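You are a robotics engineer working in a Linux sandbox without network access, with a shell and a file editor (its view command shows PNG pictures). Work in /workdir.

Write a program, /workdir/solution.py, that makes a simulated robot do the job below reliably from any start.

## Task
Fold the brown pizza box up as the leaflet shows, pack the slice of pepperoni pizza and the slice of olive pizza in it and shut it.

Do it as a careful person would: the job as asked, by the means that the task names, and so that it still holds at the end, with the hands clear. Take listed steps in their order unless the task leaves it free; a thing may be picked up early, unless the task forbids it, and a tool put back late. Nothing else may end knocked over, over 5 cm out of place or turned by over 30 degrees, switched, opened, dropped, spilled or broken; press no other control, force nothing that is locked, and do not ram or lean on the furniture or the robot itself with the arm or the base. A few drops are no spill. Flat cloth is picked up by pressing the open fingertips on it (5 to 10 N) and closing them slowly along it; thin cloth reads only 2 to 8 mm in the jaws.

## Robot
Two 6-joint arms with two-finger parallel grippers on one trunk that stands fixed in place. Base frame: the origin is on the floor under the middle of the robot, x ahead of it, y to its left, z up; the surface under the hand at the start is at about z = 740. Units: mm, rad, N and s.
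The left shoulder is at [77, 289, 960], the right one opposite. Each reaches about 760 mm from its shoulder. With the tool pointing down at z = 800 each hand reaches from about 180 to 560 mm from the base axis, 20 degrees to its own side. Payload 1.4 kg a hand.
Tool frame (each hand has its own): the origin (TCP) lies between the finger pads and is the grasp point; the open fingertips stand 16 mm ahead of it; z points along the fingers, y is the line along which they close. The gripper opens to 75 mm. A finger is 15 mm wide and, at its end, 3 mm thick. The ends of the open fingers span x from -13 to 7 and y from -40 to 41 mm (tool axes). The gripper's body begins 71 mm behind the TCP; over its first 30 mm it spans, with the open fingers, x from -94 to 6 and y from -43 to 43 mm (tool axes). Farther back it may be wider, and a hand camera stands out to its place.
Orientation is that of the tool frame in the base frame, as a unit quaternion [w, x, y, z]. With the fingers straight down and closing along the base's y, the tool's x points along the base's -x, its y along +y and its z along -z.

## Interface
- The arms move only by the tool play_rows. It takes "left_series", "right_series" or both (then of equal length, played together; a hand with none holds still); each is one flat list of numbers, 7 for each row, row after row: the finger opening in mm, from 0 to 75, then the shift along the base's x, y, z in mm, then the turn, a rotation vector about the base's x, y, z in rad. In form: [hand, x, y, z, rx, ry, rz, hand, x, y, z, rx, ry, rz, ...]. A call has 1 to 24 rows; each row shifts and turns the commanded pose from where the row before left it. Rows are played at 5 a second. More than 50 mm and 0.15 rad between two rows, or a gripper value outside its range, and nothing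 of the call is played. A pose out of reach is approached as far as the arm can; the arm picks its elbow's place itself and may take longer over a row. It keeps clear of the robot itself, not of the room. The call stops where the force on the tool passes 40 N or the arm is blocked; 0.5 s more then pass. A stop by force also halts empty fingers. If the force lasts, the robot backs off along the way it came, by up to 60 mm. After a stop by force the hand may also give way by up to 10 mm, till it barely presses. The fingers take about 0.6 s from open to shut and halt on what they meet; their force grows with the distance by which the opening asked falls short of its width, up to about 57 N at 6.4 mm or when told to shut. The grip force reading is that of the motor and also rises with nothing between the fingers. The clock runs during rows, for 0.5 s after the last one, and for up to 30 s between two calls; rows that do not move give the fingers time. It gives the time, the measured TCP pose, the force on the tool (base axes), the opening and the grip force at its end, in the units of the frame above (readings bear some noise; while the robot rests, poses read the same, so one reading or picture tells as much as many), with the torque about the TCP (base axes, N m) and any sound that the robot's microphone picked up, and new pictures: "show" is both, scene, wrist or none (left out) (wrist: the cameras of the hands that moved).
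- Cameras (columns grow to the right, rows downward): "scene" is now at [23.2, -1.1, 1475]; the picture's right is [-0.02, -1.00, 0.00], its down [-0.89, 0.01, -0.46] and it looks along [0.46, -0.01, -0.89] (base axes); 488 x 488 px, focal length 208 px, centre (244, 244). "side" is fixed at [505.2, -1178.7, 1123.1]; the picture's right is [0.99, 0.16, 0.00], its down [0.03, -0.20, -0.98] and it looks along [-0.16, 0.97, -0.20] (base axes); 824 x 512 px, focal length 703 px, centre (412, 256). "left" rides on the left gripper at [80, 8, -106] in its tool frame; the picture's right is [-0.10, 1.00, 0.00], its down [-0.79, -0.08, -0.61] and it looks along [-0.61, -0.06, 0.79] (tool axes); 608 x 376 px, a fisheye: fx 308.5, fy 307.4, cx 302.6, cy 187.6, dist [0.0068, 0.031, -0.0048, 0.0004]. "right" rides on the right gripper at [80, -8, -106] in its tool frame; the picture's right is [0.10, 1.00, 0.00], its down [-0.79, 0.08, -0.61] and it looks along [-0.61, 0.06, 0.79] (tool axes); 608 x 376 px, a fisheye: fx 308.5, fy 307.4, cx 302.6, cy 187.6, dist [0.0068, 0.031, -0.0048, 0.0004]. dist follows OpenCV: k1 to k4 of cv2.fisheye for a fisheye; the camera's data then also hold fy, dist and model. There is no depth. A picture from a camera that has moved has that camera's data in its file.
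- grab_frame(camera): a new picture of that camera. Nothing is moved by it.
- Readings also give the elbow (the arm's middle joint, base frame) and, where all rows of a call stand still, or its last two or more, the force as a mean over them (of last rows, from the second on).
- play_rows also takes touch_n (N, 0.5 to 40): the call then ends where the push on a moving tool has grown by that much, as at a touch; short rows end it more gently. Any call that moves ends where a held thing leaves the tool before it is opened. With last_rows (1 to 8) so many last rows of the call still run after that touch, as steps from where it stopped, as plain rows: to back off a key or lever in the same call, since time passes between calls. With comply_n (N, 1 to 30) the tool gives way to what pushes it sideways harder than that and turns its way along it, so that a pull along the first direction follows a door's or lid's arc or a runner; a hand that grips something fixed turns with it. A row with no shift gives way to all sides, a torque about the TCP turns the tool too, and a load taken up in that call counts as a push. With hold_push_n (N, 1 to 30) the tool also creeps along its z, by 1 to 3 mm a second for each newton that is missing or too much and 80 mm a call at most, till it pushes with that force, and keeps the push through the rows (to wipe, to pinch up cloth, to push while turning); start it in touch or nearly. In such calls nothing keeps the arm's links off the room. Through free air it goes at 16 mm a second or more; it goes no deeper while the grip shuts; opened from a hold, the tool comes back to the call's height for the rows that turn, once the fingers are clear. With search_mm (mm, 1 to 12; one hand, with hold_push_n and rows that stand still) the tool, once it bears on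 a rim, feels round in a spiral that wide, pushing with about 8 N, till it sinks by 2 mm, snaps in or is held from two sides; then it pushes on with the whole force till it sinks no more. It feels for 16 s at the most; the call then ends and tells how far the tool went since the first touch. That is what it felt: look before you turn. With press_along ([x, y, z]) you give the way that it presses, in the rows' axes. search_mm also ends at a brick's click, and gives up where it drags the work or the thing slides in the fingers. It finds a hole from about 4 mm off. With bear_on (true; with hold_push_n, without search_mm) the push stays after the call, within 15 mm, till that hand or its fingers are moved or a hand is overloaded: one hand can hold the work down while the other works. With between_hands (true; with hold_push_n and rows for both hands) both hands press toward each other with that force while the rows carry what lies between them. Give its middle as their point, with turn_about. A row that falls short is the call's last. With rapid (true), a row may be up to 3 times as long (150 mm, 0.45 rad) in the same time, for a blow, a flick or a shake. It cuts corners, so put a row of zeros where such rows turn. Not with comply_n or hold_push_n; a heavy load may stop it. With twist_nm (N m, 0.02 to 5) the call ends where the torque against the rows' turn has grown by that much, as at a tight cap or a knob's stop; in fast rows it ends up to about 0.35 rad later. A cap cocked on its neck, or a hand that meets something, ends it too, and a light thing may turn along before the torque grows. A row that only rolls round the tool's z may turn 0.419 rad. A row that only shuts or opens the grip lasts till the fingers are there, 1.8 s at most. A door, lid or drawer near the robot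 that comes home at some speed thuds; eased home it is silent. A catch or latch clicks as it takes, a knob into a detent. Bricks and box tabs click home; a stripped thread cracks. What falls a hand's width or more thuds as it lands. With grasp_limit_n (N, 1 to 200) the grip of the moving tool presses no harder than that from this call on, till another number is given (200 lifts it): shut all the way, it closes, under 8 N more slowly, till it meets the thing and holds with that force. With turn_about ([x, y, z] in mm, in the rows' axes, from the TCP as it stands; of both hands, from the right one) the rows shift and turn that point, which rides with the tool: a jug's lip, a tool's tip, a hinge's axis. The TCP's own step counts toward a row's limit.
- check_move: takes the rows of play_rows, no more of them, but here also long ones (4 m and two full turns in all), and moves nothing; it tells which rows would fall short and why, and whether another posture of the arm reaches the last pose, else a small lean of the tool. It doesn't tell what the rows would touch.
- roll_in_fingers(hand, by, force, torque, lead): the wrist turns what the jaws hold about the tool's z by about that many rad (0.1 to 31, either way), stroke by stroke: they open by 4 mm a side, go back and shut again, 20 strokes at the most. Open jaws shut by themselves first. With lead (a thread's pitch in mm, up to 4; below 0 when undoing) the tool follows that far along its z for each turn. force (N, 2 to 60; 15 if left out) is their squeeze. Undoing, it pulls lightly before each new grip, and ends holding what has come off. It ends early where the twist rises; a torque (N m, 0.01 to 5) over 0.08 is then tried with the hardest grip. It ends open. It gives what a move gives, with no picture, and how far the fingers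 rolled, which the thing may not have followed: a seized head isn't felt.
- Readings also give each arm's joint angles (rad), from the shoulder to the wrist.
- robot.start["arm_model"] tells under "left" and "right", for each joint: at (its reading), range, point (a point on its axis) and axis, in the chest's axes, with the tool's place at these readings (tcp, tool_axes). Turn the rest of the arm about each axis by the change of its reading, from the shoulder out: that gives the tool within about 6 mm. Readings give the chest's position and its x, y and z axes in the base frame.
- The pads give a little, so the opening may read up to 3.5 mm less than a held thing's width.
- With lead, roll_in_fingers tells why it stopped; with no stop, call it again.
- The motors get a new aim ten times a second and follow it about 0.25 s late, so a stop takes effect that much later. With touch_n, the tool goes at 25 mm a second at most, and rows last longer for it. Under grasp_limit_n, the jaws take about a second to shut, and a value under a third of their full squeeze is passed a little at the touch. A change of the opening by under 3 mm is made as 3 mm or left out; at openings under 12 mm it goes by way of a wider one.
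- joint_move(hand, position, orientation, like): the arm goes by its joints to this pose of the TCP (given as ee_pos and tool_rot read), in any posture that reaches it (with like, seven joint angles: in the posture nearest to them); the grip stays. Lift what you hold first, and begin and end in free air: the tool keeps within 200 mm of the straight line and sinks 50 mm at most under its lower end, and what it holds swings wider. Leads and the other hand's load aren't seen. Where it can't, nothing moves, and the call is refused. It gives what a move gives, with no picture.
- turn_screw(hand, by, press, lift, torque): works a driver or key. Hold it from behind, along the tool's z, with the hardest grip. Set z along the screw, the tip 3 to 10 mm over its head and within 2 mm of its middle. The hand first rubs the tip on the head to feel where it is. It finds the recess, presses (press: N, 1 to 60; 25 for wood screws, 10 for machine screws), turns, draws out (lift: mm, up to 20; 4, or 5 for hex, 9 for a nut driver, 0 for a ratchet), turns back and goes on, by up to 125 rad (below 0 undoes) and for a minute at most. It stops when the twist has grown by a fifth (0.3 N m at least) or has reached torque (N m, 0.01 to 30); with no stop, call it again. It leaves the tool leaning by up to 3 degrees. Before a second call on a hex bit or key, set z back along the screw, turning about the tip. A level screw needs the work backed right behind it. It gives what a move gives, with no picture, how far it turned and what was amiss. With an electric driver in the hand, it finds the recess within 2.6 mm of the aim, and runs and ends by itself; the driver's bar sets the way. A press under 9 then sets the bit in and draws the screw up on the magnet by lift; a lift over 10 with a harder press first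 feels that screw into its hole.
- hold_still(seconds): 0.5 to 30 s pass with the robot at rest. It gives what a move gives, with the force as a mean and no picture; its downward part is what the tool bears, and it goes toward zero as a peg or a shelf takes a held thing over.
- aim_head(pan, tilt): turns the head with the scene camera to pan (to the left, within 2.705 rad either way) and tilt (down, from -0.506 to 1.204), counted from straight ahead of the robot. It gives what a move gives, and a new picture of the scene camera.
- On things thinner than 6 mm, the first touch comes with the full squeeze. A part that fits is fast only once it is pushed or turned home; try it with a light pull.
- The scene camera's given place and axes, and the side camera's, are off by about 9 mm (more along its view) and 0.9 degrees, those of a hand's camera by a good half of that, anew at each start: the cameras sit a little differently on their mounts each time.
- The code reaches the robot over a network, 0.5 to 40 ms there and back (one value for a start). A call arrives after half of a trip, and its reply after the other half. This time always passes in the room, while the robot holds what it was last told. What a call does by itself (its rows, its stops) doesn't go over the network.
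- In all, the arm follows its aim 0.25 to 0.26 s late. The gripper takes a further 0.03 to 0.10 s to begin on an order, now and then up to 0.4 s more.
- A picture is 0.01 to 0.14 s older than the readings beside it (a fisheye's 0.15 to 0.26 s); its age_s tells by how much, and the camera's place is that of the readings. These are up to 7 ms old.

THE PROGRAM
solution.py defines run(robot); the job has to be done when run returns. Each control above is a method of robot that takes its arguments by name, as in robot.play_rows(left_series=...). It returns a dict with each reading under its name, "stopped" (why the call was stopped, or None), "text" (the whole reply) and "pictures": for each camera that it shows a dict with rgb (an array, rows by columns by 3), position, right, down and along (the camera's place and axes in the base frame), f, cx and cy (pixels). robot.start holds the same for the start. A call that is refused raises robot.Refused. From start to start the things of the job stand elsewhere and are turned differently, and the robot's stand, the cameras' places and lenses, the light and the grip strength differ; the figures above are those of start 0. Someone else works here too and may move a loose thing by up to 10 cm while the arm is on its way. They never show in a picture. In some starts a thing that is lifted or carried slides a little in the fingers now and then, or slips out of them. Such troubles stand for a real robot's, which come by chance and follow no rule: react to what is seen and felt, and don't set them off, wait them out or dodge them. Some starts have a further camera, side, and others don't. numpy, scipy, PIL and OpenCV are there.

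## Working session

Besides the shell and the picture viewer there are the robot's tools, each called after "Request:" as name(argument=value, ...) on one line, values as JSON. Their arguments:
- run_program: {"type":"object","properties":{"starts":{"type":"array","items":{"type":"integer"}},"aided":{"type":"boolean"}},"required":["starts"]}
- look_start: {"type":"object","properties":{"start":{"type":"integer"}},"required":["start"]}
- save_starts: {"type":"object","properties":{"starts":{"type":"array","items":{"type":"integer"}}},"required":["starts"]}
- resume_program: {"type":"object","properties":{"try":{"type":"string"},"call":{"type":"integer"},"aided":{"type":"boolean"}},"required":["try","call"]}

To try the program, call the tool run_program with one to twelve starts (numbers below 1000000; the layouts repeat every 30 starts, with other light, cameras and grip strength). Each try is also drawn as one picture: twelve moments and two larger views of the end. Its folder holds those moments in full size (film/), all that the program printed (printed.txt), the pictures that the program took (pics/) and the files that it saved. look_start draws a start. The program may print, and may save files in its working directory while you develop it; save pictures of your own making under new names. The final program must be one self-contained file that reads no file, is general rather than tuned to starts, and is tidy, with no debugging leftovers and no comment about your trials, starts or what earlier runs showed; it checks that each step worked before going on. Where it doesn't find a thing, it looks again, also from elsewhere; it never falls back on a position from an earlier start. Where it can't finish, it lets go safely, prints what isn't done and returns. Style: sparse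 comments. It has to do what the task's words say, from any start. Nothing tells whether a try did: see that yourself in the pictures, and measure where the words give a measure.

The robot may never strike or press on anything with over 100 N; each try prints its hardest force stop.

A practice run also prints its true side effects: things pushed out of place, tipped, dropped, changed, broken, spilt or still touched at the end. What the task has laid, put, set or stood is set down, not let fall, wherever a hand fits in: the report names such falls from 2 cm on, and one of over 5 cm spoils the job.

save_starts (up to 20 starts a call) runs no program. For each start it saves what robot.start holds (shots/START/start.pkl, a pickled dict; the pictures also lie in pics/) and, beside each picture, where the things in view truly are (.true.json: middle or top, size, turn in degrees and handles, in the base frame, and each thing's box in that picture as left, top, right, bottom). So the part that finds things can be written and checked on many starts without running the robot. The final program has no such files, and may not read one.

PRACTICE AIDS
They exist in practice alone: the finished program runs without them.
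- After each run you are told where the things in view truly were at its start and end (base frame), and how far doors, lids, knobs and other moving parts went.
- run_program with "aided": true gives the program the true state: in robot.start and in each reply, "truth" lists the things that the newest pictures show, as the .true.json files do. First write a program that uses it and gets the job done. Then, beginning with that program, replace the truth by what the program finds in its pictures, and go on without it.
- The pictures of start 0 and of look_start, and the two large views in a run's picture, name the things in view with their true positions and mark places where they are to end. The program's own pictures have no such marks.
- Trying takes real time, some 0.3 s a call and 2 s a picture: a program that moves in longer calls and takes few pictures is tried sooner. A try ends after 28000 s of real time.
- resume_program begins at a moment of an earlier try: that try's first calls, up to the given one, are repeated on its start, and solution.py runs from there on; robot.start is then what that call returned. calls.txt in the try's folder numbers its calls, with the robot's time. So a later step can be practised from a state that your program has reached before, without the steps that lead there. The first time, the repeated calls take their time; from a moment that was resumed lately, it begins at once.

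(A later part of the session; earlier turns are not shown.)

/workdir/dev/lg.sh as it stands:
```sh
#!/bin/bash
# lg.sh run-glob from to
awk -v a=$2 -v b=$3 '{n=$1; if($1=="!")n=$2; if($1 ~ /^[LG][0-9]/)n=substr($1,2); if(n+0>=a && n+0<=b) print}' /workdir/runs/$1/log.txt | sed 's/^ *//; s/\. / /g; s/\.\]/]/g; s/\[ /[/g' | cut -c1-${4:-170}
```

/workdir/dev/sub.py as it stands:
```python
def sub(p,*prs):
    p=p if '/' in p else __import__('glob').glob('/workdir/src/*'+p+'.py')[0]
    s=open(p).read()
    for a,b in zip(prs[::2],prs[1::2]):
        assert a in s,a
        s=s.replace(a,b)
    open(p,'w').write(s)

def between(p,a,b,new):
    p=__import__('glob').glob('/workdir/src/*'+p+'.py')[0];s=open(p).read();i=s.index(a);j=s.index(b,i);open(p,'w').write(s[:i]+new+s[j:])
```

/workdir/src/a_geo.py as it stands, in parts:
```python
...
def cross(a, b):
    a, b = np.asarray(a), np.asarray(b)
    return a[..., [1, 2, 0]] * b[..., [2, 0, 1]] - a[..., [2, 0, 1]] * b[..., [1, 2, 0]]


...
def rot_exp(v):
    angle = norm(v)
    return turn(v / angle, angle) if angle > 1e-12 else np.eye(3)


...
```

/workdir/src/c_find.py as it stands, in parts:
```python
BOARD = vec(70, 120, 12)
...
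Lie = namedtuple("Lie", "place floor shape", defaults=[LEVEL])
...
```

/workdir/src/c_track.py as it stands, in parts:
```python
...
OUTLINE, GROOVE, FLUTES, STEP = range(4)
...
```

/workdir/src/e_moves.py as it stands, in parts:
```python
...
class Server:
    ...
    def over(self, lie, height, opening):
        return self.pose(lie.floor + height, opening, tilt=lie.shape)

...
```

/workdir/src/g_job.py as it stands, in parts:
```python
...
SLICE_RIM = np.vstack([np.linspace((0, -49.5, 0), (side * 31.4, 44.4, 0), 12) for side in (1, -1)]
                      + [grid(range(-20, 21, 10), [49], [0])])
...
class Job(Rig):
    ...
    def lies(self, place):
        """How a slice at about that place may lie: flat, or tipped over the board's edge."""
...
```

Request:
resume_program(try="104_start223", call=555, aided=true)

```text
start 223: the program ran to its end; ended at 1935 s after 372 calls; force stops 0; side effects: none; picture: runs/118_start223/film.png
truly, at the start (base frame, mm): brown pizza box middle [407.0, 174.0, 741.0], turned 21.0 degrees; slice of pepperoni pizza middle [371.0, -225.0, 761.0], turned -85.0 degrees; brown pizza box inside top [406.0, 176.0, 743.0], turned 21.0 degrees; slice of olive pizza middle [342.0, -122.0, 761.0], turned 97.0 degrees; wooden serving board middle [357.0, -174.0, 746.0], turned 15.0 degrees; brown pizza box left front ear middle [347.0, 25.0, 741.0], turned to -0.0 degrees (shut 90.0, open 0.0); brown pizza box left side middle [304.0, 134.0, 741.0], turned to 0.0 degrees (shut 90.0, open 0.0); brown pizza box left back ear middle [262.0, 241.0, 741.0], turned to 0.0 degrees (shut 90.0, open 0.0); brown pizza box inner wall middle [469.0, 16.0, 741.0], turned to 0.0 degrees (shut 90.0, open 0.0);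 brown pizza box back wall middle [364.0, 282.0, 741.0], turned to -0.0 degrees (shut 90.0, open 0.0); brown pizza box wall top middle [459.0, 41.0, 741.0], turned to -0.0 degrees (shut 90.0, open 0.0); brown pizza box front wall middle [449.0, 67.0, 741.0], turned to -0.0 degrees (shut 90.0, open 0.0); brown pizza box left lid wing middle [229.0, 351.0, 741.0], turned to 0.0 degrees (shut 90.0, open 0.0); brown pizza box lid middle [324.0, 385.0, 741.0], turned to 0.0 degrees (shut 90.0, open 0.0); brown pizza box right side middle [510.0, 215.0, 741.0], turned to 0.0 degrees (shut 90.0, open 0.0); brown pizza box right back ear middle [467.0, 322.0, 741.0], turned to 0.0 degrees (shut 90.0, open 0.0)
truly, at the end (base frame, mm): brown pizza box middle [342.0, 135.0, 741.0], turned 7.0 degrees; slice of pepperoni pizza middle [348.0, 175.0, 752.0], turned -117.0 degrees; brown pizza box inside top [342.0, 137.0, 743.0], turned 7.0 degrees; slice of olive pizza middle [338.0, 98.0, 751.0], turned 66.0 degrees; brown pizza box lid flap middle [306.0, 442.0, 820.0], turned to 60.8 degrees (shut 90.0, open 0.0); brown pizza box left lid wing middle [236.0, 344.0, 796.0], turned to 93.9 degrees (shut 90.0, open 0.0); brown pizza box lid middle [316.0, 355.0, 778.0], turned to -0.2 degrees (shut 90.0, open 0.0); brown pizza box right lid wing middle [398.0, 363.0, 796.0], turned to 90.1 degrees (shut 90.0, open 0.0); brown pizza box back wall middle [328.0, 249.0, 748.0], turned to 15.6 degrees (shut 90.0, open 0.0); brown pizza box left back ear middle [272.0, 216.0, 766.0], turned to 89.5 degrees (shut 90.0, open 0.0); brown pizza box right back ear middle [391.0, 230.0, 766.0], turned to 89.2 degrees (shut 90.0, open 0.0); wooden serving board middle [360.0, -182.0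, 746.0], turned 14.0 degrees; brown pizza box left side middle [255.0, 125.0, 766.0], turned to 89.2 degrees (shut 90.0, open 0.0); brown pizza box right side middle [428.0, 145.0, 766.0], turned to 89.2 degrees (shut 90.0, open 0.0)
truly, parts that move: brown pizza box left front ear turns from 90 (shut) to 0 (open) degrees: -0 at the start, -0.8 to 172 on the way, 89.6 at the end; brown pizza box left side turns from 90 (shut) to 0 (open) degrees: 0 at the start, 0 to 134.6 on the way, 89.2 at the end; brown pizza box left back ear turns from 90 (shut) to 0 (open) degrees: 0 at the start, -0.8 to 172 on the way, 89.5 at the end; brown pizza box inner wall turns from 90 (shut) to 0 (open) degrees: 0 at the start, 0 to 101 on the way, 89.3 at the end; brown pizza box back wall turns from 90 (shut) to 0 (open) degrees: -0 at the start, -0.9 to 59.4 on the way, 15.6 at the end; brown pizza box wall top turns from 90 (shut) to 0 (open) degrees: -0 at the start, -0.1 to 98.2 on the way, 89.8 at the end; brown pizza box front wall turns from 90 (shut) to 0 (open) degrees: -0 at the start, -0 to 91.4 on the way, 89.4 at the end; brown pizza box left lid wing turns from 90 (shut) to 0 (open) degrees: 0 at the start, 0 to 172 on the way, 93.9 at the end
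```

```bash
cd /workdir; cat > dev/pk.sh <<'E'
#!/bin/bash
# pack-step digest: pk.sh RUN_startN [width]
awk '/STEP 14/{f=1} /STEP 15/{f=0} f' /workdir/runs/$1/log.txt | grep "DROPPED\|FAILED\|^  plan\|^  carry\|^  G[0-9]\|^  X\|END\|passed its\|  S[0-9]* [a-z]* 0\.\(6[5-9]\|[7-9]\)\|NO0\|BAD" | sed 's/  */ /g; s/slice of //g; s/ pizza//g; s/pepperoni/pep/g; s/Servergri//' | cut -c1-${2:-120}
E
chmod +x dev/pk.sh; dev/pk.sh 118_start223 | grep -v "^ X" | head -90; dev/pk.sh 118_start223 | grep "^ X" | tr -d '\n'
```

```text
 S558 pep 0.86 of1 floor 12 tilt 0 [ 367.8 -225.6 -85.1] err [-2.3 -4.4 -0.9] 12.0 0
 S558 olive 0.82 of1 floor 12 tilt 0 [ 334.9 -122.4 97.6] err [-4.6 -3.8 -0.3] 12.0 0
 plan [448. 201.7 15.2] l:[0. 8. 0.],ber[-6. 30. 2.],cos-9.0 0s
 S563 olive 0.82 of2 floor 12 tilt 0 [ 349.4 -120.6 97.7] err [ 9.9 -2. -0.2] 12.0 0
 G569 olive 0.69 of1 floor 12 tilt 0 moved [-27.2 -13.1 3.5] err [ 9.1 -1.5 4.3] 12.0 0
! 569 FAILED the slice has moved pack:2528 serve:2570 take:2594 sight:2544
 S577 pep 0.88 of1 floor 12 tilt 0 [ 368. -223.1 -85.9] err [-2. -2. -1.7] 12.0 0
 S577 olive 0.83 of1 floor 12 tilt 0 [ 353.2 -145.6 96.4] err [-3.6 -1.3 -0.5] 12.0 0
 carry l ('side', -1) [448.3 199.3 15.2] [395.8 102.9 12.6]
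 plan [399.2 103. 13.1] r:[0. 8. 0.],ber[ -6. -36. 1.],cos-7.0 2s
 S597 olive 0.85 of2 floor 12 tilt 0 [ 356.8 -145.5 95.8] err [-0.1 -1.1 -1. ] 12.0 0
 G602 olive 0.89 of1 floor 12 tilt 0 moved [1.4 0.4 0.5] err [-0.6 0.3 -0.6] 12.0 0
 G606 olive 0.89 of1 floor 12 tilt 0 moved [-0.2 0.8 -1.1] err [-1.3 -0.1 -1.7] 12.0 0
 G612 olive 0.85 of2 floor 31 tilt 1 moved [1.5 1.3 1.4] err [-1.2 0.8 -0.7] 31.0 1
 DROPPED ('b', 15) [('pep', [371.0, -225.0, 761.0], -85.0, 0), ('olive', [378.0, -18.0, 757.0], 24.0, 90)]
! 616 FAILED test drop pack:2528 serve:2576 ferry:2932
 S626 pep 0.88 of1 floor 12 tilt 0 [ 368.5 -223.9 -84.6] err [-1.5 -2.8 -0.5] 12.0 0
 S658 upturned 0.90 of2 floor 9 tilt 14 [363.9 -25.2 99.6] err None 0 None
 carry l ('side', 1) [399.8 106.3 13.3] [335.5 145.6 2.3]
 plan [336.7 142. 2.2] r:[0. 0. 0.],ber[ -6. -36. 1.],cos-6.0 1s
 S678 upturned 0.87 of3 floor 8 tilt 20 [376.1 -24. 133.7] err None 0 None
 S681 pep 0.83 of1 floor 12 tilt 0 [ 369.5 -223.6 -85.9] err [-0.5 -2.4 -1.7] 12.0 0
 S708 upturned 0.75 of2 floor 7 tilt 21 [380.4 -20.2 132.3] err None 0 None
 plan [336.7 142. 2.2] r:[0. 8. 0.],ber[ -6. -36. 1.],cos-7.0 0s
 S714 upturned 0.82 of3 floor 9 tilt 27 [377.2 -24.9 132.3] err None 0 None
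 G720 upturned 0.76 of2 floor 9 tilt 24 moved [ 2.9 1.5 -0.5] err None 0 None
 G724 upturned 0.76 of2 floor 8 tilt 23 moved [ 2.2 1. -2.9] err None 0 None
! 730 FAILED the fingers missed the slice pack:2528 serve:2570 take:2606
 S739 pep 0.88 of1 floor 12 tilt 0 [ 369.2 -229. -84.8] err [-2.9 -1.9 -0.7] 12.0 0
 S739 olive 0.75 of2 floor 0 tilt 0 [356.8 -2. 106.4] err [-3.9 -3.7 -2.5] -1.0 0
 carry l ('side', 1) [337.8 144.9 2.4] [324.2 166.4 6.9]
 plan [327.6 161.7 6.5] r:[ 0. 8. -4.],ber[ -6. -36. 1.],cos-6.0 1s
 S762 olive 0.86 of3 floor 0 tilt 0 [360. 0.9 107.5] err [-0.7 -0.8 -1.3] -1.0 0
 G768 olive 0.89 of2 floor 0 tilt 0 moved [ 2.6 -0.3 -0.3] err [-1.1 1.7 -1.7] -1.0 0
 G773 olive 0.89 of2 floor 0 tilt 0 moved [-0.4 1.2 0.9] err [-2.2 1. -0.8] -1.0 0
 G782 olive 0.84 of2 floor 18 tilt 0 moved [ 1. -4.5 1.1] err [-1.7 1.6 -1.8] 17.0 1
 G791 olive 0.80 of2 floor 31 tilt 1 moved [-0.1 -0.3 0. ] err [ 2.5 -1. -1.6] 27.0 1
 S806 olive 0.86 of1 floor 3 tilt 0 [324.4 118.7 65.4] err [ 2.6 -2.5 -0.5] 2.0 0
 S812 pep 0.88 of1 floor 12 tilt 0 [ 370.4 -228.3 -85.4] err [-1.7 -1.2 -1.2] 12.0 0
 carry l ('side', 1) [326.8 157.9 6.8] [333.3 80.2 14.1]
 plan [334.2 80.2 13.4] r:[180. 8. 4.],ber[ 6. 36. 4.],cos-5.0 2s
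 S831 pep 0.91 of2 floor 12 tilt 0 [ 371.3 -227.8 -84.7] err [-0.8 -0.7 -0.5] 12.0 0
 G835 pep 0.92 of1 floor 12 tilt 0 moved [-1.6 0. 0.1] err [-1. 0.9 -0.4] 12.0 0
 G841 pep 0.92 of1 floor 12 tilt 0 moved [-0.3 0.9 0.4] err [-0.1 1.3 -0. ] 12.0 0
 G849 pep 0.92 of2 floor 31 tilt 0 moved [ 0.1 -2.5 -0. ] err [0.3 1.4 0.2] 31.0 2
 DROPPED ('w', -45) [('pep', [342.0, -38.0, 754.0], -94.0, 18), ('olive', [338.0, 41.0, 751.0], 72.0, 0)]
! 853 FAILED test drop pack:2528 serve:2576 ferry:2932
 S861 olive 0.85 of1 floor 3 tilt 0 [334.9 41.5 71.7] err [ 1.9 -2.8 -1.2] 2.0 0
 S867 pep 0.77 of2 floor 8 tilt 29 [338. -40.9 -96.1] err [-0.2 -6.3 -3. ] 5.0 18
 carry l ('side', 1) [334.3 81.9 13.6] [335.1 141.1 7. ]
 plan [337.5 137.4 7.1] l:[180. 0. 0.],ber[ 6. 36. 4.],cos-6.0 2s
 S886 pep 0.89 of3 floor 8 tilt 25 [343.4 -42.5 -95.2] err [ 5.2 -7.9 -2. ] 5.0 18
 G889 pep 0.91 of2 floor 9 tilt 27 moved [0.7 3.4 1. ] err [ 8.5 -8.9 -1.1] 5.0 18
 G894 pep 0.88 of2 floor 9 tilt 28 moved [ 4.5 5.5 -8.7] err [ 7.6 -9.9 -2.7] 7.0 18
 G903 pep 0.82 of2 floor 29 tilt 28 moved [-0. -6. -4.9] err [ 3.8 -7.3 -3.1] 21.0 17
 G913 pep 0.82 of2 floor 35 tilt 1 moved [-0.4 0.7 1.7] err [ 0.9 -2.9 0.1] 32.0 13
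 S923 pep 0.91 of1 floor 3 tilt 0 [ 345.1 175.6 -117.9] err [ 4.1 -2.9 -1.7] 3.0 0
 S923 olive 0.86 of1 floor 3 tilt 0 [334.9 98.5 64.9] err [ 2.7 -2.8 -2. ] 2.0 0
END done 926 1934.8
 X [(56.0, 1)] X [(55.0, 1)] X [(35.0, 0)] X [(28.0, 1)] X [(68.0, 12)] X [(65.0, 12)] X [(65.0, 12)] X [(39.0, 13)] X [(32.0, 13)]
```

```bash
cd /workdir && dev/lg.sh 118_start223 780 799 130; dev/lg.sh 118_start223 904 919 130
```

```text
780 check_hold:2556 r[1 -167 20] lag[1.7 3.7 3.3] w41.4 g5.3 F[0 -0 -1] |  333 159 741 6.0 0
781 sight:2541 r[1 -167 20] lag[1.9 3.8 3.3] w41.4 g5.1 F[0 0 -2] |  333 159 741 6.0 0
G782 olive 0.84 of2 floor 18 tilt 0 moved [1  -4.5  1.1] err [-1.7  1.6 -1.8] 17.0 1
783 ferry:2616 r[-4 -162 64] lag[5.7 5 5.1] w41.4 g4.9 F[1 1 -1] |  333 159 741 6.0 0 H61/1
784 ferry:2935 r[-12 -85 62] lag[-3.7 73.1 -16.6] w41.4 g4.7 F[-2 -2 -0] |  333 159 741 6.0 0 H56/1
785 ferry:2935 r[-21 -13 62] lag[5.7 1.6 -16.4] w41.4 g5.0 F[-2 -2 -1] |  333 159 741 6.0 0 H55/1
786 ferry:2935 r[-23 -13 42] lag[7.2 1.8 3.3] w41.4 g4.9 F[1 0 0] |  333 159 741 6.0 0 H35/0
787 ferry:2935 r[-22 -12 34] lag[6.3 0.6 11.2] w41.4 g4.9 F[-0 0 1] |  333 159 741 6.0 0 H28/1
788 serve:2577 r[-21 -12 34] lag[5.8 0 11.7] w41.4 g4.4 F[-0 0 -0] |  333 159 741 6.0 0 H27/1
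L789 r ok0.70 e[1.8 -1.6 -0.2] 
790 sight:2541 r[-22 -11 33] lag[5.9 0 11.7] w41.4 g4.8 F[-0 0 -0] |  333 159 741 6.0 0 H27/1
G791 olive 0.80 of2 floor 31 tilt 1 moved [-0.1 -0.3  0 ] err [2.5 -1  -1.6] 27.0 1
792 serve:2583 r[-24 -31 34] lag[5 1.2 6.5] w41.4 g5.7 F[2 2 -1] |  333 159 741 6.0 0 H28/1
793 serve:2583 r[-21 -33 38] lag[2.1 3.3 2 ] w41.4 g4.8 F[-2 -0 -1] |  333 159 741 6.0 0 H33/1
794 serve:2583 r[-20 -32 39] lag[1.4 2.4 1.2] w41.4 g5.0 F[-0 -0 -1] |  333 159 741 6.0 0 H35/1
795 lay:2623 r[-24 -34 10] lag[5.2 5.2 10.4] w41.4 g4.8 F[-0 1 0] |  333 159 741 6.0 0
796 lay:2623 r[-24 -35 13] lag[4.4 4.9 5.5] w41.4 g4.9 F[0 -1 -1] |  333 159 741 6.0 0
797 lay:2623 r[-24 -35 15] lag[4 4.6 3.6] w41.4 g5.3 F[1 1 -1] |  333 159 741 6.0 0
798 lay:2623 r[-24 -35 15] lag[4 4.6 3.6] w41.4 g4.8 F[-0 1 -2] |  333 159 741 6.0 0
799 lay:2625 r[-23 -33 9] lag[3.8 3.5 -1.3] w41.4 g5.3 F[-0 1 3] |  333 159 741 6.0 0
904 ferry:2616 l[-4 -185 57] lag[-0 -3.3 11 ] w47.6 g2.8 F[-2 2 -1] |  342 135 741 7.0 0 H52/13
905 ferry:2935 l[5 -119 74] lag[8.4 132.2 -30.3] w47.6 g3.5 F[1 -1 -1] |  342 135 741 7.0 0 H68/12
906 ferry:2935 l[8 -51 71] lag[4.5 64.8 -27 ] w47.6 g3.6 F[0 -1 -0] |  342 135 741 7.0 0 H65/12
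907 ferry:2935 l[14 15 69] lag[-0.7 -1.9 -25 ] w47.6 g3.3 F[2 -2 -1] |  342 135 741 7.0 0 H65/12
908 ferry:2935 l[10 19 42] lag[3.3 -5.2 1.4] w47.6 g3.6 F[0 -0 -0] |  342 135 741 7.0 0 H39/13
909 ferry:2935 l[11 18 35] lag[2.4 -4.6 8.5] w47.6 g3.4 F[-0 0 0] |  342 135 741 7.0 0 H32/13
910 serve:2577 l[11 17 35] lag[1.5 -4 8.7] w47.6 g3.8 F[-0 0 0] |  342 135 741 7.0 0 H32/13
L911 l ok0.67 e[1.3 -2.1 -0.1] 
912 sight:2541 l[13 17 35] lag[1.5 -4 8.7] w47.6 g3.9 F[0 0 0] |  342 135 741 7.0 0 H32/13
G913 pepperoni 0.82 of2 floor 35 tilt 1 moved [-0.4  0.7  1.7] err [0.9 -2.9  0.1] 32.0 13
914 serve:2583 l[15 31 37] lag[-0.2 -0.2 1.5] w47.6 g3.6 F[1 -2 -2] |  342 135 741 7.0 0 H34/12
915 lay:2623 l[8 36 14] lag[6.7 -5.1 4.4] w47.6 g2.7 F[-0 1 3] |  342 135 741 7.0 0
916 lay:2623 l[13 32 15] lag[0.4 -0.6 1.7] w44.0 g15.6 F[1 -1 -0] |  342 135 741 7.0 0
917 lay:2625 l[15 31 14] lag[-0.2 -0.1 -8.6] w44.2 g7.3 F[-1 1 9] |  342 135 741 7.0 0
918 lay:2628 l[15 31 15] lag[0.1 0.4 -9.9] w56.0 g0.0 F[0 -0 0] |  342 135 741 7.0 0
919 serve:2587 l[16 32 84] lag[-0.9 -0.7 -2.2] w56.0 g0.0 F[-0 -0 -1] |  342 135 741 7.0 0
```

```bash
cd /workdir && wc -l src/*.py && sed -n 520,800p src/g_job.py
```

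```text
   287 src/a_geo.py
   155 src/b_arm.py
   208 src/c_find.py
   406 src/c_track.py
   217 src/d_rig.py
   444 src/e_moves.py
   170 src/f_plan.py
   929 src/g_job.py
    10 src/z_run.py
  2826 total
        for angle in np.linspace(way.top, 20, 10):
            self.move(arm, way.raised(angle))
        arm.withdraw(50, 30)
        self.play()
        holder.withdraw(0)
        holder.shift(72 * Z, step=20)
        self.box.expect(way.wall, wing, 3)
        self.box.expect("back", 20, 8)
        self.box.loosen(3)
        self.park(arm)
        self.inspect(holder, vec(0, 60, 40), "back")
        if self.box.angle("back") > 11:
            return True
        self.check_ears()
        return False

    def lies(self, place):
        """How a slice at about that place may lie: flat, or tipped over the board's edge."""
        if (np.abs(within(self.box.place, place)[:2]) < 88).all():
            return [Lie(place, CARD)]
        on_board = within(self.board, place)
        weight = placed(on_board, SLICE_WEIGHT[None])[0, :2]
        axis = (np.abs(weight) - BOARD[:2]).argmax()
        outward = np.sign(weight[axis]) * turn(Z, on_board[2])[axis]
        beyond = abs(weight[axis]) - BOARD[axis]
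        rim = beyond + (SLICE_RIM - SLICE_WEIGHT) @ outward
        lies = [Lie(place, BOARD[2])] * int(beyond < 12) + [Lie(place, 0)] * int(rim.min() > -12)
        if beyond > -12 and rim.min() < 12:
            fall = BOARD[2] / (rim.max() - min(beyond, 0))
            floor = fall * (SLICE_RIM @ outward).max()
            lies.append(Lie(place, floor, rot_exp(fall * cross(Z, outward))))
        return lies

    def slice_picture(self, arm):
        """A hand's picture, without the red of the box's shaded walls and of upright slices."""
        view = self.still_picture(arm)
        for name, (p, r) in list(self.box.frames().items())[1:]:
            view.paint(view.redness, p + PANELS[name][3] @ r.T, 0)
        for place, floor, _ in (self.slices[kind] for kind in KINDS if kind in self.slices):
            view.paint(view.redness, placed(place, 1.1 * SLICE_RIM + (floor + SLICE_TOP) * Z), 0)
        return view

    def spot_slices(self, arm, kinds, near, span):
        view, found = self.slice_picture(arm), {}
        for kind in kinds:
            place, _ = find_slice(view, kind, self.lies(near)[0].floor, near, span)
            known = [self.slices[kind]] if kind in self.slices else []
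            lie, mark = gauge_slice(view, kind, self.lies(place) + known)
            rivals = [slice_score(view, other, *lie[1:])(lie.place)
                      for other in KINDS if other != kind]
            if mark > max(0.64, *rivals):
                found[kind] = lie
        return found

    def find_slices(self):
        """Look for the slices on the board, in the box, and on the table round them."""
        ends = [self.board + turn(Z, self.board[2]) @ (far * Y) for far in (70, -70)]
        between = [self.board + (self.box.place - self.board) * share for share in (0.35, 0.65)]
        likely = [self.board, self.box.place][::-1 if self.laid else 1]
        self.slices, tried = {}, []
        for again, spot in enumerate([*likely, *ends, *between] * 2):
            arm = self.hand_for(spot)
            self.park(self.other(arm))
            with suppress(OutOfReach):
                self.viewpoint(arm, 20 * Z, spot, tried * (again > 5), (140, 190))
                kinds = [*KINDS, UPTURNED] if again > 5 or UPTURNED in self.laid else KINDS
                missing = [kind for kind in kinds if kind not in self.slices]
                found = self.spot_slices(arm, missing, spot, 140)
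                if any(lie.floor == CARD for lie in found.values()):
                    self.glance(arm)
                self.slices.update(found)
                tried.append(arm.q)
            if len(self.slices) >= len(KINDS):
                break
        return dict(list(self.slices.items())[:len(KINDS)])

    def pack(self):
        lies = self.find_slices()
        inside = {kind: within(self.box.place, lie.place) for kind, lie in lies.items()}
        packed = [kind for kind in lies if room_in_box(inside[kind]) > -1
                  and (kind in self.laid or not fingers_fit(inside[kind]))]
        self.planner.kept_free = [finger_block(place) for place, floor, _ in lies.values()
                                  if floor != CARD]
        if len(packed) == len(KINDS):
            return True
        kinds = [kind for kind in lies if kind not in packed]
        if not kinds:
            self.give_way()
            raise Failed("a slice isn't in sight")
        kinds = [kind for kind in kinds if lies[kind].floor == CARD] or kinds
        berths = free_berths(inside[packed[0]] if packed else None)
        if not berths:
            berths, kinds = free_berths(None), packed
        grips = {kind: Server.ways(lies[kind]) for kind in kinds}
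        marks = {(arm, kind): self.planner.rate(arm, grips[kind], lies[kind].place)[0]
                 for arm in self.arms.values() for kind in kinds}
        arm, kind = max(marks, key=lambda key: marks[key].max() + 2 * self.random.random()
                        - norm(inside[key[1]][:2]) / 30)
        best = marks[arm, kind].max()
        if best < -11 and any(self.rake(far, lies[far])
                              for far in sorted(kinds, key=lambda k: lies[k].place[0])):
            return False
        ways = [Server(*grip.grip, berth=berth, cost=-mark - room / 2) for berth, room in berths
                for grip, mark in zip(grips[kind], marks[arm, kind]) if mark > best - 7]
        if not ways:
            raise Failed("a slice is out of reach")
        self.serve(*self.prepare(ways, enough=-8, teams=[(arm,)]), kind, lies[kind])
        return False

    def give_way(self):
        """Slide the box away from the board, in case a slice leans on its wall."""
        toward = unit((self.board - self.box.place) * vec(1, 1, 0))
        if self.planner.caution < 12:
            self.planner.kept_free = [finger_block(self.box.place + 95 * toward)]
            with suppress(OutOfReach):
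                self.prepare(Pincher.ways(self.walls))

    def sight(self, arm, kind, lies):
        """How a slice lies that is so near to the fingers that they may hide its crust."""
        view = self.still_picture(arm) if arm.load else self.slice_picture(arm)
        found, mark = gauge_slice(view, kind, lies, 76)
        if mark < 0.69 - self.planner.caution / 100 or norm((found.place - lies[0].place)[:2]) > 18:
            raise Failed("the slice has moved")
        return found

    def held(self, arm, way):
        """Where the slice in a hand ought to be."""
        p, r = arm.pose()
        spin = r @ way.r.T
        (x, y, z), angle = p - spin @ way.p, np.arctan2(spin[1, 0], spin[0, 0])
        return Lie(vec(x, y, angle), z - TABLE, turn(Z, -angle) @ spin)

    def check_hold(self, arm, way, kind, allowed=20):
        """Note how far the slice has slid in the fingers, unless the camera sees it edge on."""
        self.play()
        if way.grip[1] < 20:
            place, floor, tilt = self.held(arm, way)
            squashed = [Lie(place, floor, tilt * vec(width, 1, 1)) for width in (0.9, 0.83)]
            slid = within(place, self.sight(arm, kind, squashed).place)
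            way.slip(slid)
            if abs(slid[1]) > allowed:
                raise Failed("the slice hangs loose")

    def serve(self, arm, way, kind, seen):
        self.visit(arm, way.hover(seen), seen.place)
        lie = self.spot_slices(arm, [kind], seen.place, 100).get(kind)
        if lie is None or apart(seen.place, lie.place) > 35:
            return
        self.take(arm, way, kind, lie)
        box = self.box
        if lie.floor != CARD and not self.planner.caution:
            place = slide_to_fit(self.picture("scene"), box.place, box.folds, (), 126)
            if apart(place, box.place) > 22:
                raise Failed("the box has moved")
        self.ferry(arm, way, box.place + turn(Z, box.place[2]) @ way.entry())
        self.look(arm)
        with suppress(Failed):
            self.check_hold(arm, way, kind)
        if arm.width < 15:
            raise Failed("the slice has slipped out")
        self.move(arm, way.pose(37, 0, way.berth), step=5)
        self.settle(arm, 3.5)
        self.lay(arm, way, Lie(box.place + turn(Z, box.place[2]) @ way.berth, CARD))
        self.laid.add(kind)
        box.loosen(3)
        self.glance(arm)

    def take(self, arm, way, kind, lie):
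        gape = 57 if lie.floor == CARD and not way.grip[0] else 65
        for height in (32, 18):
            self.move(arm, way.over(lie, height, gape), lie.place, step=10)
            self.settle(arm, 2)
            lie = self.sight(arm, kind, self.lies(lie.place))
        self.move(arm, way.over(lie, 15, gape), lie.place)
        self.move(arm, way.over(lie, 0, gape), lie.place, step=4)
        self.settle(arm, 2.5)
        if arm.lag()[2] < 0:
            arm.shift((arm.lag()[2] - 1) * Z, rows=3)
        self.laid.discard(kind)
        self.nip(arm)
        # Fingertips that drag on the board stop short of the slice.
        self.move(arm, way.over(lie, 4, 0), lie.place, rows=3)
        self.nip(arm)
        if arm.width < 20:
            raise Failed("the fingers missed the slice")
        arm.load = way, lie
        self.move(arm, way.over(lie, 20, 0), lie.place, step=4)
        self.check_hold(arm, way, kind, 5.5 + self.planner.caution / 2)

    def ferry(self, arm, way, end):
        """Carry a slice level and no higher than the walls ask for, so that it can't fall far."""
        start, high = self.held(arm, way).place, way.pose(way.OVER_WALLS, 0)
        for place in (start, *self.planner.passage(arm, high, start, end)):
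            self.move(arm, high, place, step=14 if place is start else 40)
        self.play()
        self.move(arm, high, end, step=40)
        self.move(arm, way.pose(way.OVER_SLICES, 0), end, step=9)

    def lay(self, arm, way, lie):
        arm.load = way, lie
        self.move(arm, way.over(lie, 14, 0), lie.place, step=8)
        self.settle(arm, 3)
        self.move(arm, way.over(lie, 1, 0), lie.place, step=3)
        self.play()
        arm.load = None
        arm.grip(arm.width + 12)
        self.play()
        self.move(arm, way.over(lie, 20, arm.opening), lie.place, step=7)
        self.move(arm, way.pose(80, arm.opening), lie.place, step=15)

    def rake(self, kind, lie):
        """Draw a slice over the board toward the arm; tells whether there was room for that."""
        place, arm = lie.place, self.hand_for(lie.place)
        middle = placed(place, vec(0, 12, 0)[None])[0]
        nearest = np.clip(within(self.board, arm.chain.foot), 42 - BOARD, BOARD - 42) * vec(1, 1, 0)
        away = middle - placed(self.board, nearest[None])[0]
        frame = vec(*middle[:2], np.arctan2(away[1], away[0]))
        rim = (placed(place, SLICE_RIM) - middle) @ turn(Z, frame[2])
        edge = rim[np.abs(rim[:, 1]) < 16, 0].max() - 2
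        ways = Raker.ways(edge, min(norm(away), 110))
        marks = self.planner.rate(arm, ways, frame)[0]
        gain = away @ unit(middle - arm.chain.foot)
        if gain < 15 or marks.max() < -60 or lie.floor != BOARD[2]:
            return False
        way = ways[marks.argmax()]
        self.park(self.other(arm))
        self.visit(arm, way.pose(way.start, 52), frame)
        for height in (52, 18):
            self.move(arm, way.pose(way.start, height), frame, step=8)
            if apart(self.spot_slices(arm, [kind], place, 100).get(kind, lie).place, place) > 30:
                break
        else:
            self.move(arm, way.pose(way.start), frame, step=4)
            self.settle(arm)
            self.move(arm, way.pose(way.end), frame, step=6)
            self.move(arm, way.pose(way.end + 8, 8), frame)
        arm.shift(50 * Z)
        self.play()
        return True

    def shut(self):
        arm, tucker, way, tuck = self.prepare(Lowerer.ways(), Tucker.ways(),
                                              enough=-10, moving="back")
        ajar = self.box.angle("lid") > 70
        self.inspect(tucker, vec(0, 0, 40), *["back"] * (not ajar))
        pressed = False
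        with self.trying():
            if ajar:
                self.visit(tucker, tuck.pressing(70))
                pressed = self.press_lid(tucker, tuck)
            else:
                self.lower_lid(arm, tucker, way, tuck)
                self.tuck_flap(arm, tucker, way, tuck)
                pressed = self.press_lid(tucker, tuck)
                self.move(arm, way.backing().off(20 * Y))
                arm.shift(50 * Z)
            self.play()
        self.park(arm)
        down = self.turned_out(tucker, SHUT, *OPEN) and self.box.angle("lid") > 85
        return pressed and down and self.covered(tucker)

    def covered(self, arm):
        """Whether the slices are out of sight."""
        view = self.still_picture(arm)
        return all(find_slice(view, kind, CARD, self.box.place, 60)[1] < 0.64
                   for kind in self.slices)

    def lower_lid(self, arm, tucker, way, tuck):
        self.visit(tucker, tuck.holding().off(45 * upward(50, -1)))
        self.move(tucker, tuck.holding().off(10 * upward(50, -1)), step=10)
        self.settle(tucker, 1)
        self.move(tucker, tuck.holding().off(0), step=4)
        self.move(tucker, tuck.holding(), rows=4)
        self.play(grasp_limit_n=30)
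        start = max(2, self.box.angle("back") - 11)
        path = way.closing_again() if self.lowered else way.closing(start)
        self.visit(arm, path[0].off(60 * upward(55)))
        for pose in path:
            self.move(arm, pose, step=18)
        self.play()
        self.lowered = True
```

```bash
cd /workdir && grep -n "class Server" -A95 src/e_moves.py
```

```text
351:class Server:
352-    """Takes a slice by its cut sides, next to its centre of weight, and lays it in the box."""
353-
354-    OVER_WALLS, OVER_SLICES = 66, 42
355-
356-    def __init__(self, flip, pitch, lean, lie=None, berth=None, cost=0):
357-        self.grip, self.lie, self.berth = (flip, pitch, lean), lie, berth
358-        self.r = attitude(flip - 90, (lean, 0), pitch)
359-        low = 3 + 5 * abs(np.sin(rad(pitch))) + 18 * abs(np.sin(rad(lean)))
360-        self.p = vec(0, 5 + pitch / 6 if flip else 11 - pitch / 6, low - CARD / 2)
361-        self.cost = cost or pitch ** 2 / 100 + max(0, 8 - pitch) / 6 + lean ** 2 / 14 + flip / 120
362-
363-    @classmethod
364-    def ways(cls, lie):
365-        return [cls(*way, lie) for way in grid((0, 180), range(-16, 41, 8), range(-12, 13, 4))]
366-
367-    def pose(self, floor, opening, place=(0, 0, 0), tilt=LEVEL):
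368-        """In the frame in which the slice has that place."""
369-        spin = turn(Z, place[2]) @ tilt
370-        return Pose(vec(*place[:2], floor) + spin @ self.p, spin @ self.r, opening)
371-
372-    def over(self, lie, height, opening):
373-        return self.pose(lie.floor + height, opening, tilt=lie.shape)
374-
375-    def hover(self, lie):
376-        pose = self.over(lie, 12, 70)
377-        return pose.off(-55 * pose.r[:, 2])
378-
379-    def entry(self):
380-        """A place nearer to the middle of the box, well clear of its walls."""
381-        return self.berth * vec(0.5, 0.5, 1)
382-
383-    def slip(self, by):
384-        self.p, self.r = (self.p - by * vec(1, 1, 0)) @ turn(Z, by[2]), turn(Z, -by[2]) @ self.r
385-
386-    def keys(self):
387-        if self.lie:
388-            return [self.hover(self.lie), self.over(self.lie, 0, 70), self.pose(75, 70)]
389-        return [self.pose(CARD, 56, self.berth), self.pose(85, 56, self.berth),
390-                self.pose(self.OVER_SLICES, 56, self.entry())]
391-
392-
393-class Raker:
394-    """The parted fingertips draw a far slice nearer, along -x."""
395-
396-    def __init__(self, start, end, lean, cost):
397-        self.start, self.end, self.r, self.cost = start, end, attitude(0, lean), cost
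398-
399-    @classmethod
400-    def ways(cls, edge, pull):
401-        return [cls(edge + gap, edge + 7 - pull, size * turn(Z, rad(angle))[:2, 0], size / 4 - gap)
402-                for gap, size, angle in grid((22, 26, 30), range(9, 52, 3), range(150, 211, 15))]
403-
404-    def pose(self, x, height=0):
405-        return Pose(vec(x, 0, BOARD[2] + 2 + np.abs(self.r[2, :2]) @ vec(6, 12) + height),
406-                    self.r, 24)
407-
408-    def keys(self):
409-        return [self.pose(x, height) for x in (self.start, self.end) for height in (0, 52)]
410-
411-
412-class Dragger:
413-    """The open fingertips press on the flat blank and slide it."""
414-
415-    def __init__(self, spot, heading, pitch):
416-        self.spot, self.r, self.cost = spot, attitude(heading, pitch=pitch), pitch / 8
417-
418-    @classmethod
419-    def ways(cls):
420-        return [cls(vec(*spot, 0), *way) for spot in grid((-35, 0, 35), (-35, 35))
421-                for way in grid(range(0, 360, 45), (0, 15, 30))]
422-
423-    def pose(self, height, force=(0, 0, 0)):
424-        return Pose(self.spot + height * Z, self.r, 75, force)
425-
426-    def keys(self):
427-        return [self.pose(72), self.pose(2, -8 * Z)]
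428-
429-
430-class Viewer:
431-    """The hand's camera looks down at a spot."""
432-
433-    def __init__(self, pose, cost):
434-        self.pose, self.cost = pose, cost
435-
436-    @classmethod
437-    def ways(cls, spot, distances):
438-        tools = [(attitude(heading, lean), norm(lean) / 8)
439-                 for heading in range(0, 360, 30) for lean in Presser.LEANS]
440-        return [cls(Pose(spot + r @ vec(0.42 * far - 28, 0, -far), r, 75), cost + far / 40)
441-                for r, cost in tools for far in distances if r[2] @ vec(0.4, 0, -0.92) > 0.7]
442-
443-    def keys(self):
444-        return [self.pose]
```

```bash
cd /workdir && python3 - <<'E'
import sys; sys.path.insert(0,'dev')
from sub import *
sub('moves','OVER_WALLS, OVER_SLICES = 66, 42','OVER_WALLS, OVER_SLICES = 69, 46')
sub('job','''        if beyond > -12 and rim.min() < 12:
            fall = BOARD[2] / (rim.max() - min(beyond, 0))
            floor = fall * (SLICE_RIM @ outward).max()
            lies.append(Lie(place, floor, rot_exp(fall * cross(Z, outward))))
''','''        for edge in (-8, 0, 8):
            if beyond > edge - 4 and rim.min() < edge + 4:
                fall = BOARD[2] / (rim.max() - edge)
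                floor = fall * (SLICE_RIM @ outward).max()
                lies.append(Lie(place, floor, rot_exp(fall * cross(Z, outward))))
''')
sub('job','way.over(lie, 14, 0), lie.place, step=8','way.over(lie, 16, 0), lie.place, step=8')
E
grep -n "def gauge_slice" -B32 -A22 src/c_find.py; cat dev/final.sh; cat dev/sum.sh
```

```text
169-    spots, shades, pattern = slice_pattern(kind, extent)
170-
171-    def score(places):
172-        seen = view.pick(view.green, placed(places, spots @ shape.T + floor * Z))
173-        seen = seen - seen @ shades @ shades.T
174-        return seen @ pattern / np.sqrt(dot(seen, seen) + 0.01 * len(spots))
175-
176-    return score
177-
178-
179-def find_slice(view, kind, floor, middle, span):
180-    """The place of a slice that lies on a floor of that height, and how well it matches."""
181-    score, steps = slice_score(view, kind, floor), np.arange(-span - 50, span + 50, 2.0)
182-    if kind == UPTURNED:
183-        seeds = grid(middle[0] + steps[25:-25:6], middle[1] + steps[25:-25:6],
184-                     rad(np.arange(-180, 180, 20)))
185-        red = view.pick(view.redness, placed(seeds, TOPPINGS + Z * (floor + SLICE_TOP))).sum(1)
186-        return best_place(score, seeds[np.argsort(-red)[:1500]], vec(5, 5, 0.12))
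187-    ground = grid(middle[0] + steps, middle[1] + steps, [TABLE + floor + SLICE_TOP])
188-    flat = view.pick(view.green, ground).reshape(len(steps), -1).astype(float)
189-    (spots, _, pattern), seeds = slice_pattern(kind, 96), []
190-    for angle in rad(np.arange(-180, 180, 9)):
191-        x, y, _ = turn(Z, angle) @ spots.T
192-        kernel, area = (np.histogram2d(x, y, np.arange(-57, 58, 2), weights=weights)[0]
193-                        for weights in (pattern, np.full(len(x), 1 / len(x))))
194-        spread = cv2.filter2D(flat ** 2, -1, area) - cv2.filter2D(flat, -1, area) ** 2
195-        match = cv2.filter2D(flat, -1, kernel) / np.sqrt(spread + 0.01)
196-        peaks = np.flatnonzero(match == cv2.dilate(match, np.ones((5, 5), "u1")))
197-        seeds += [[*ground[i, :2], angle] for i in peaks[np.argsort(-match.flat[peaks])[:20]]]
198-    return best_place(score, np.array(seeds), vec(2, 2, 0.08))
199-
200-
201:def gauge_slice(view, kind, lies, extent=96):
202-    """The best match near some ways in which a slice may lie, and its mark."""
203-    around, fits = grid(*[np.arange(-21, 22, 3)] * 2, rad([-10, 0, 10])), []
204-    for place, floor, shape in lies:
205-        score = slice_score(view, kind, floor, shape, extent)
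206-        found, mark = best_place(score, place + around, vec(1.5, 1.5, 0.05))
207-        fits.append((Lie(found, floor, shape), mark))
208-    return max(fits, key=lambda fit: fit[1])
#!/bin/bash
cd /workdir; python3 - <<'P'
import glob
open('solution.py','w').write('\n\n\n'.join(open(f).read().strip('\n') for f in sorted(glob.glob('src/[a-z]_*.py')))+'\n')
P
python3 -c "import solution"; wc solution.py
#!/bin/bash
for r in /workdir/runs/$1*; do echo "== $(basename $r) $(grep '^STEP' $r/log.txt | awk '{printf "%s:%s ", $2, $4}')"; grep '^!\|^END\|^FINAL' $r/log.txt | sed 's/<run_path>.//; s/(the readings are.*\[/[/; s/(the readings are.*//; s/; the commanded pose.*//; s/the force on the tool passed its limit/F/; s/stopped in row/row/; s/.achieve:[0-9]*., //' | grep -v "^! [0-9]* row.*held thing\|heard click" | cut -c1-${2:-130} | awk -v n=${3:-12} '{a[NR]=$0} END{for(i=1;i<=NR;i++) if(i<=n-2||i>NR-2) print a[i]}'; done
```

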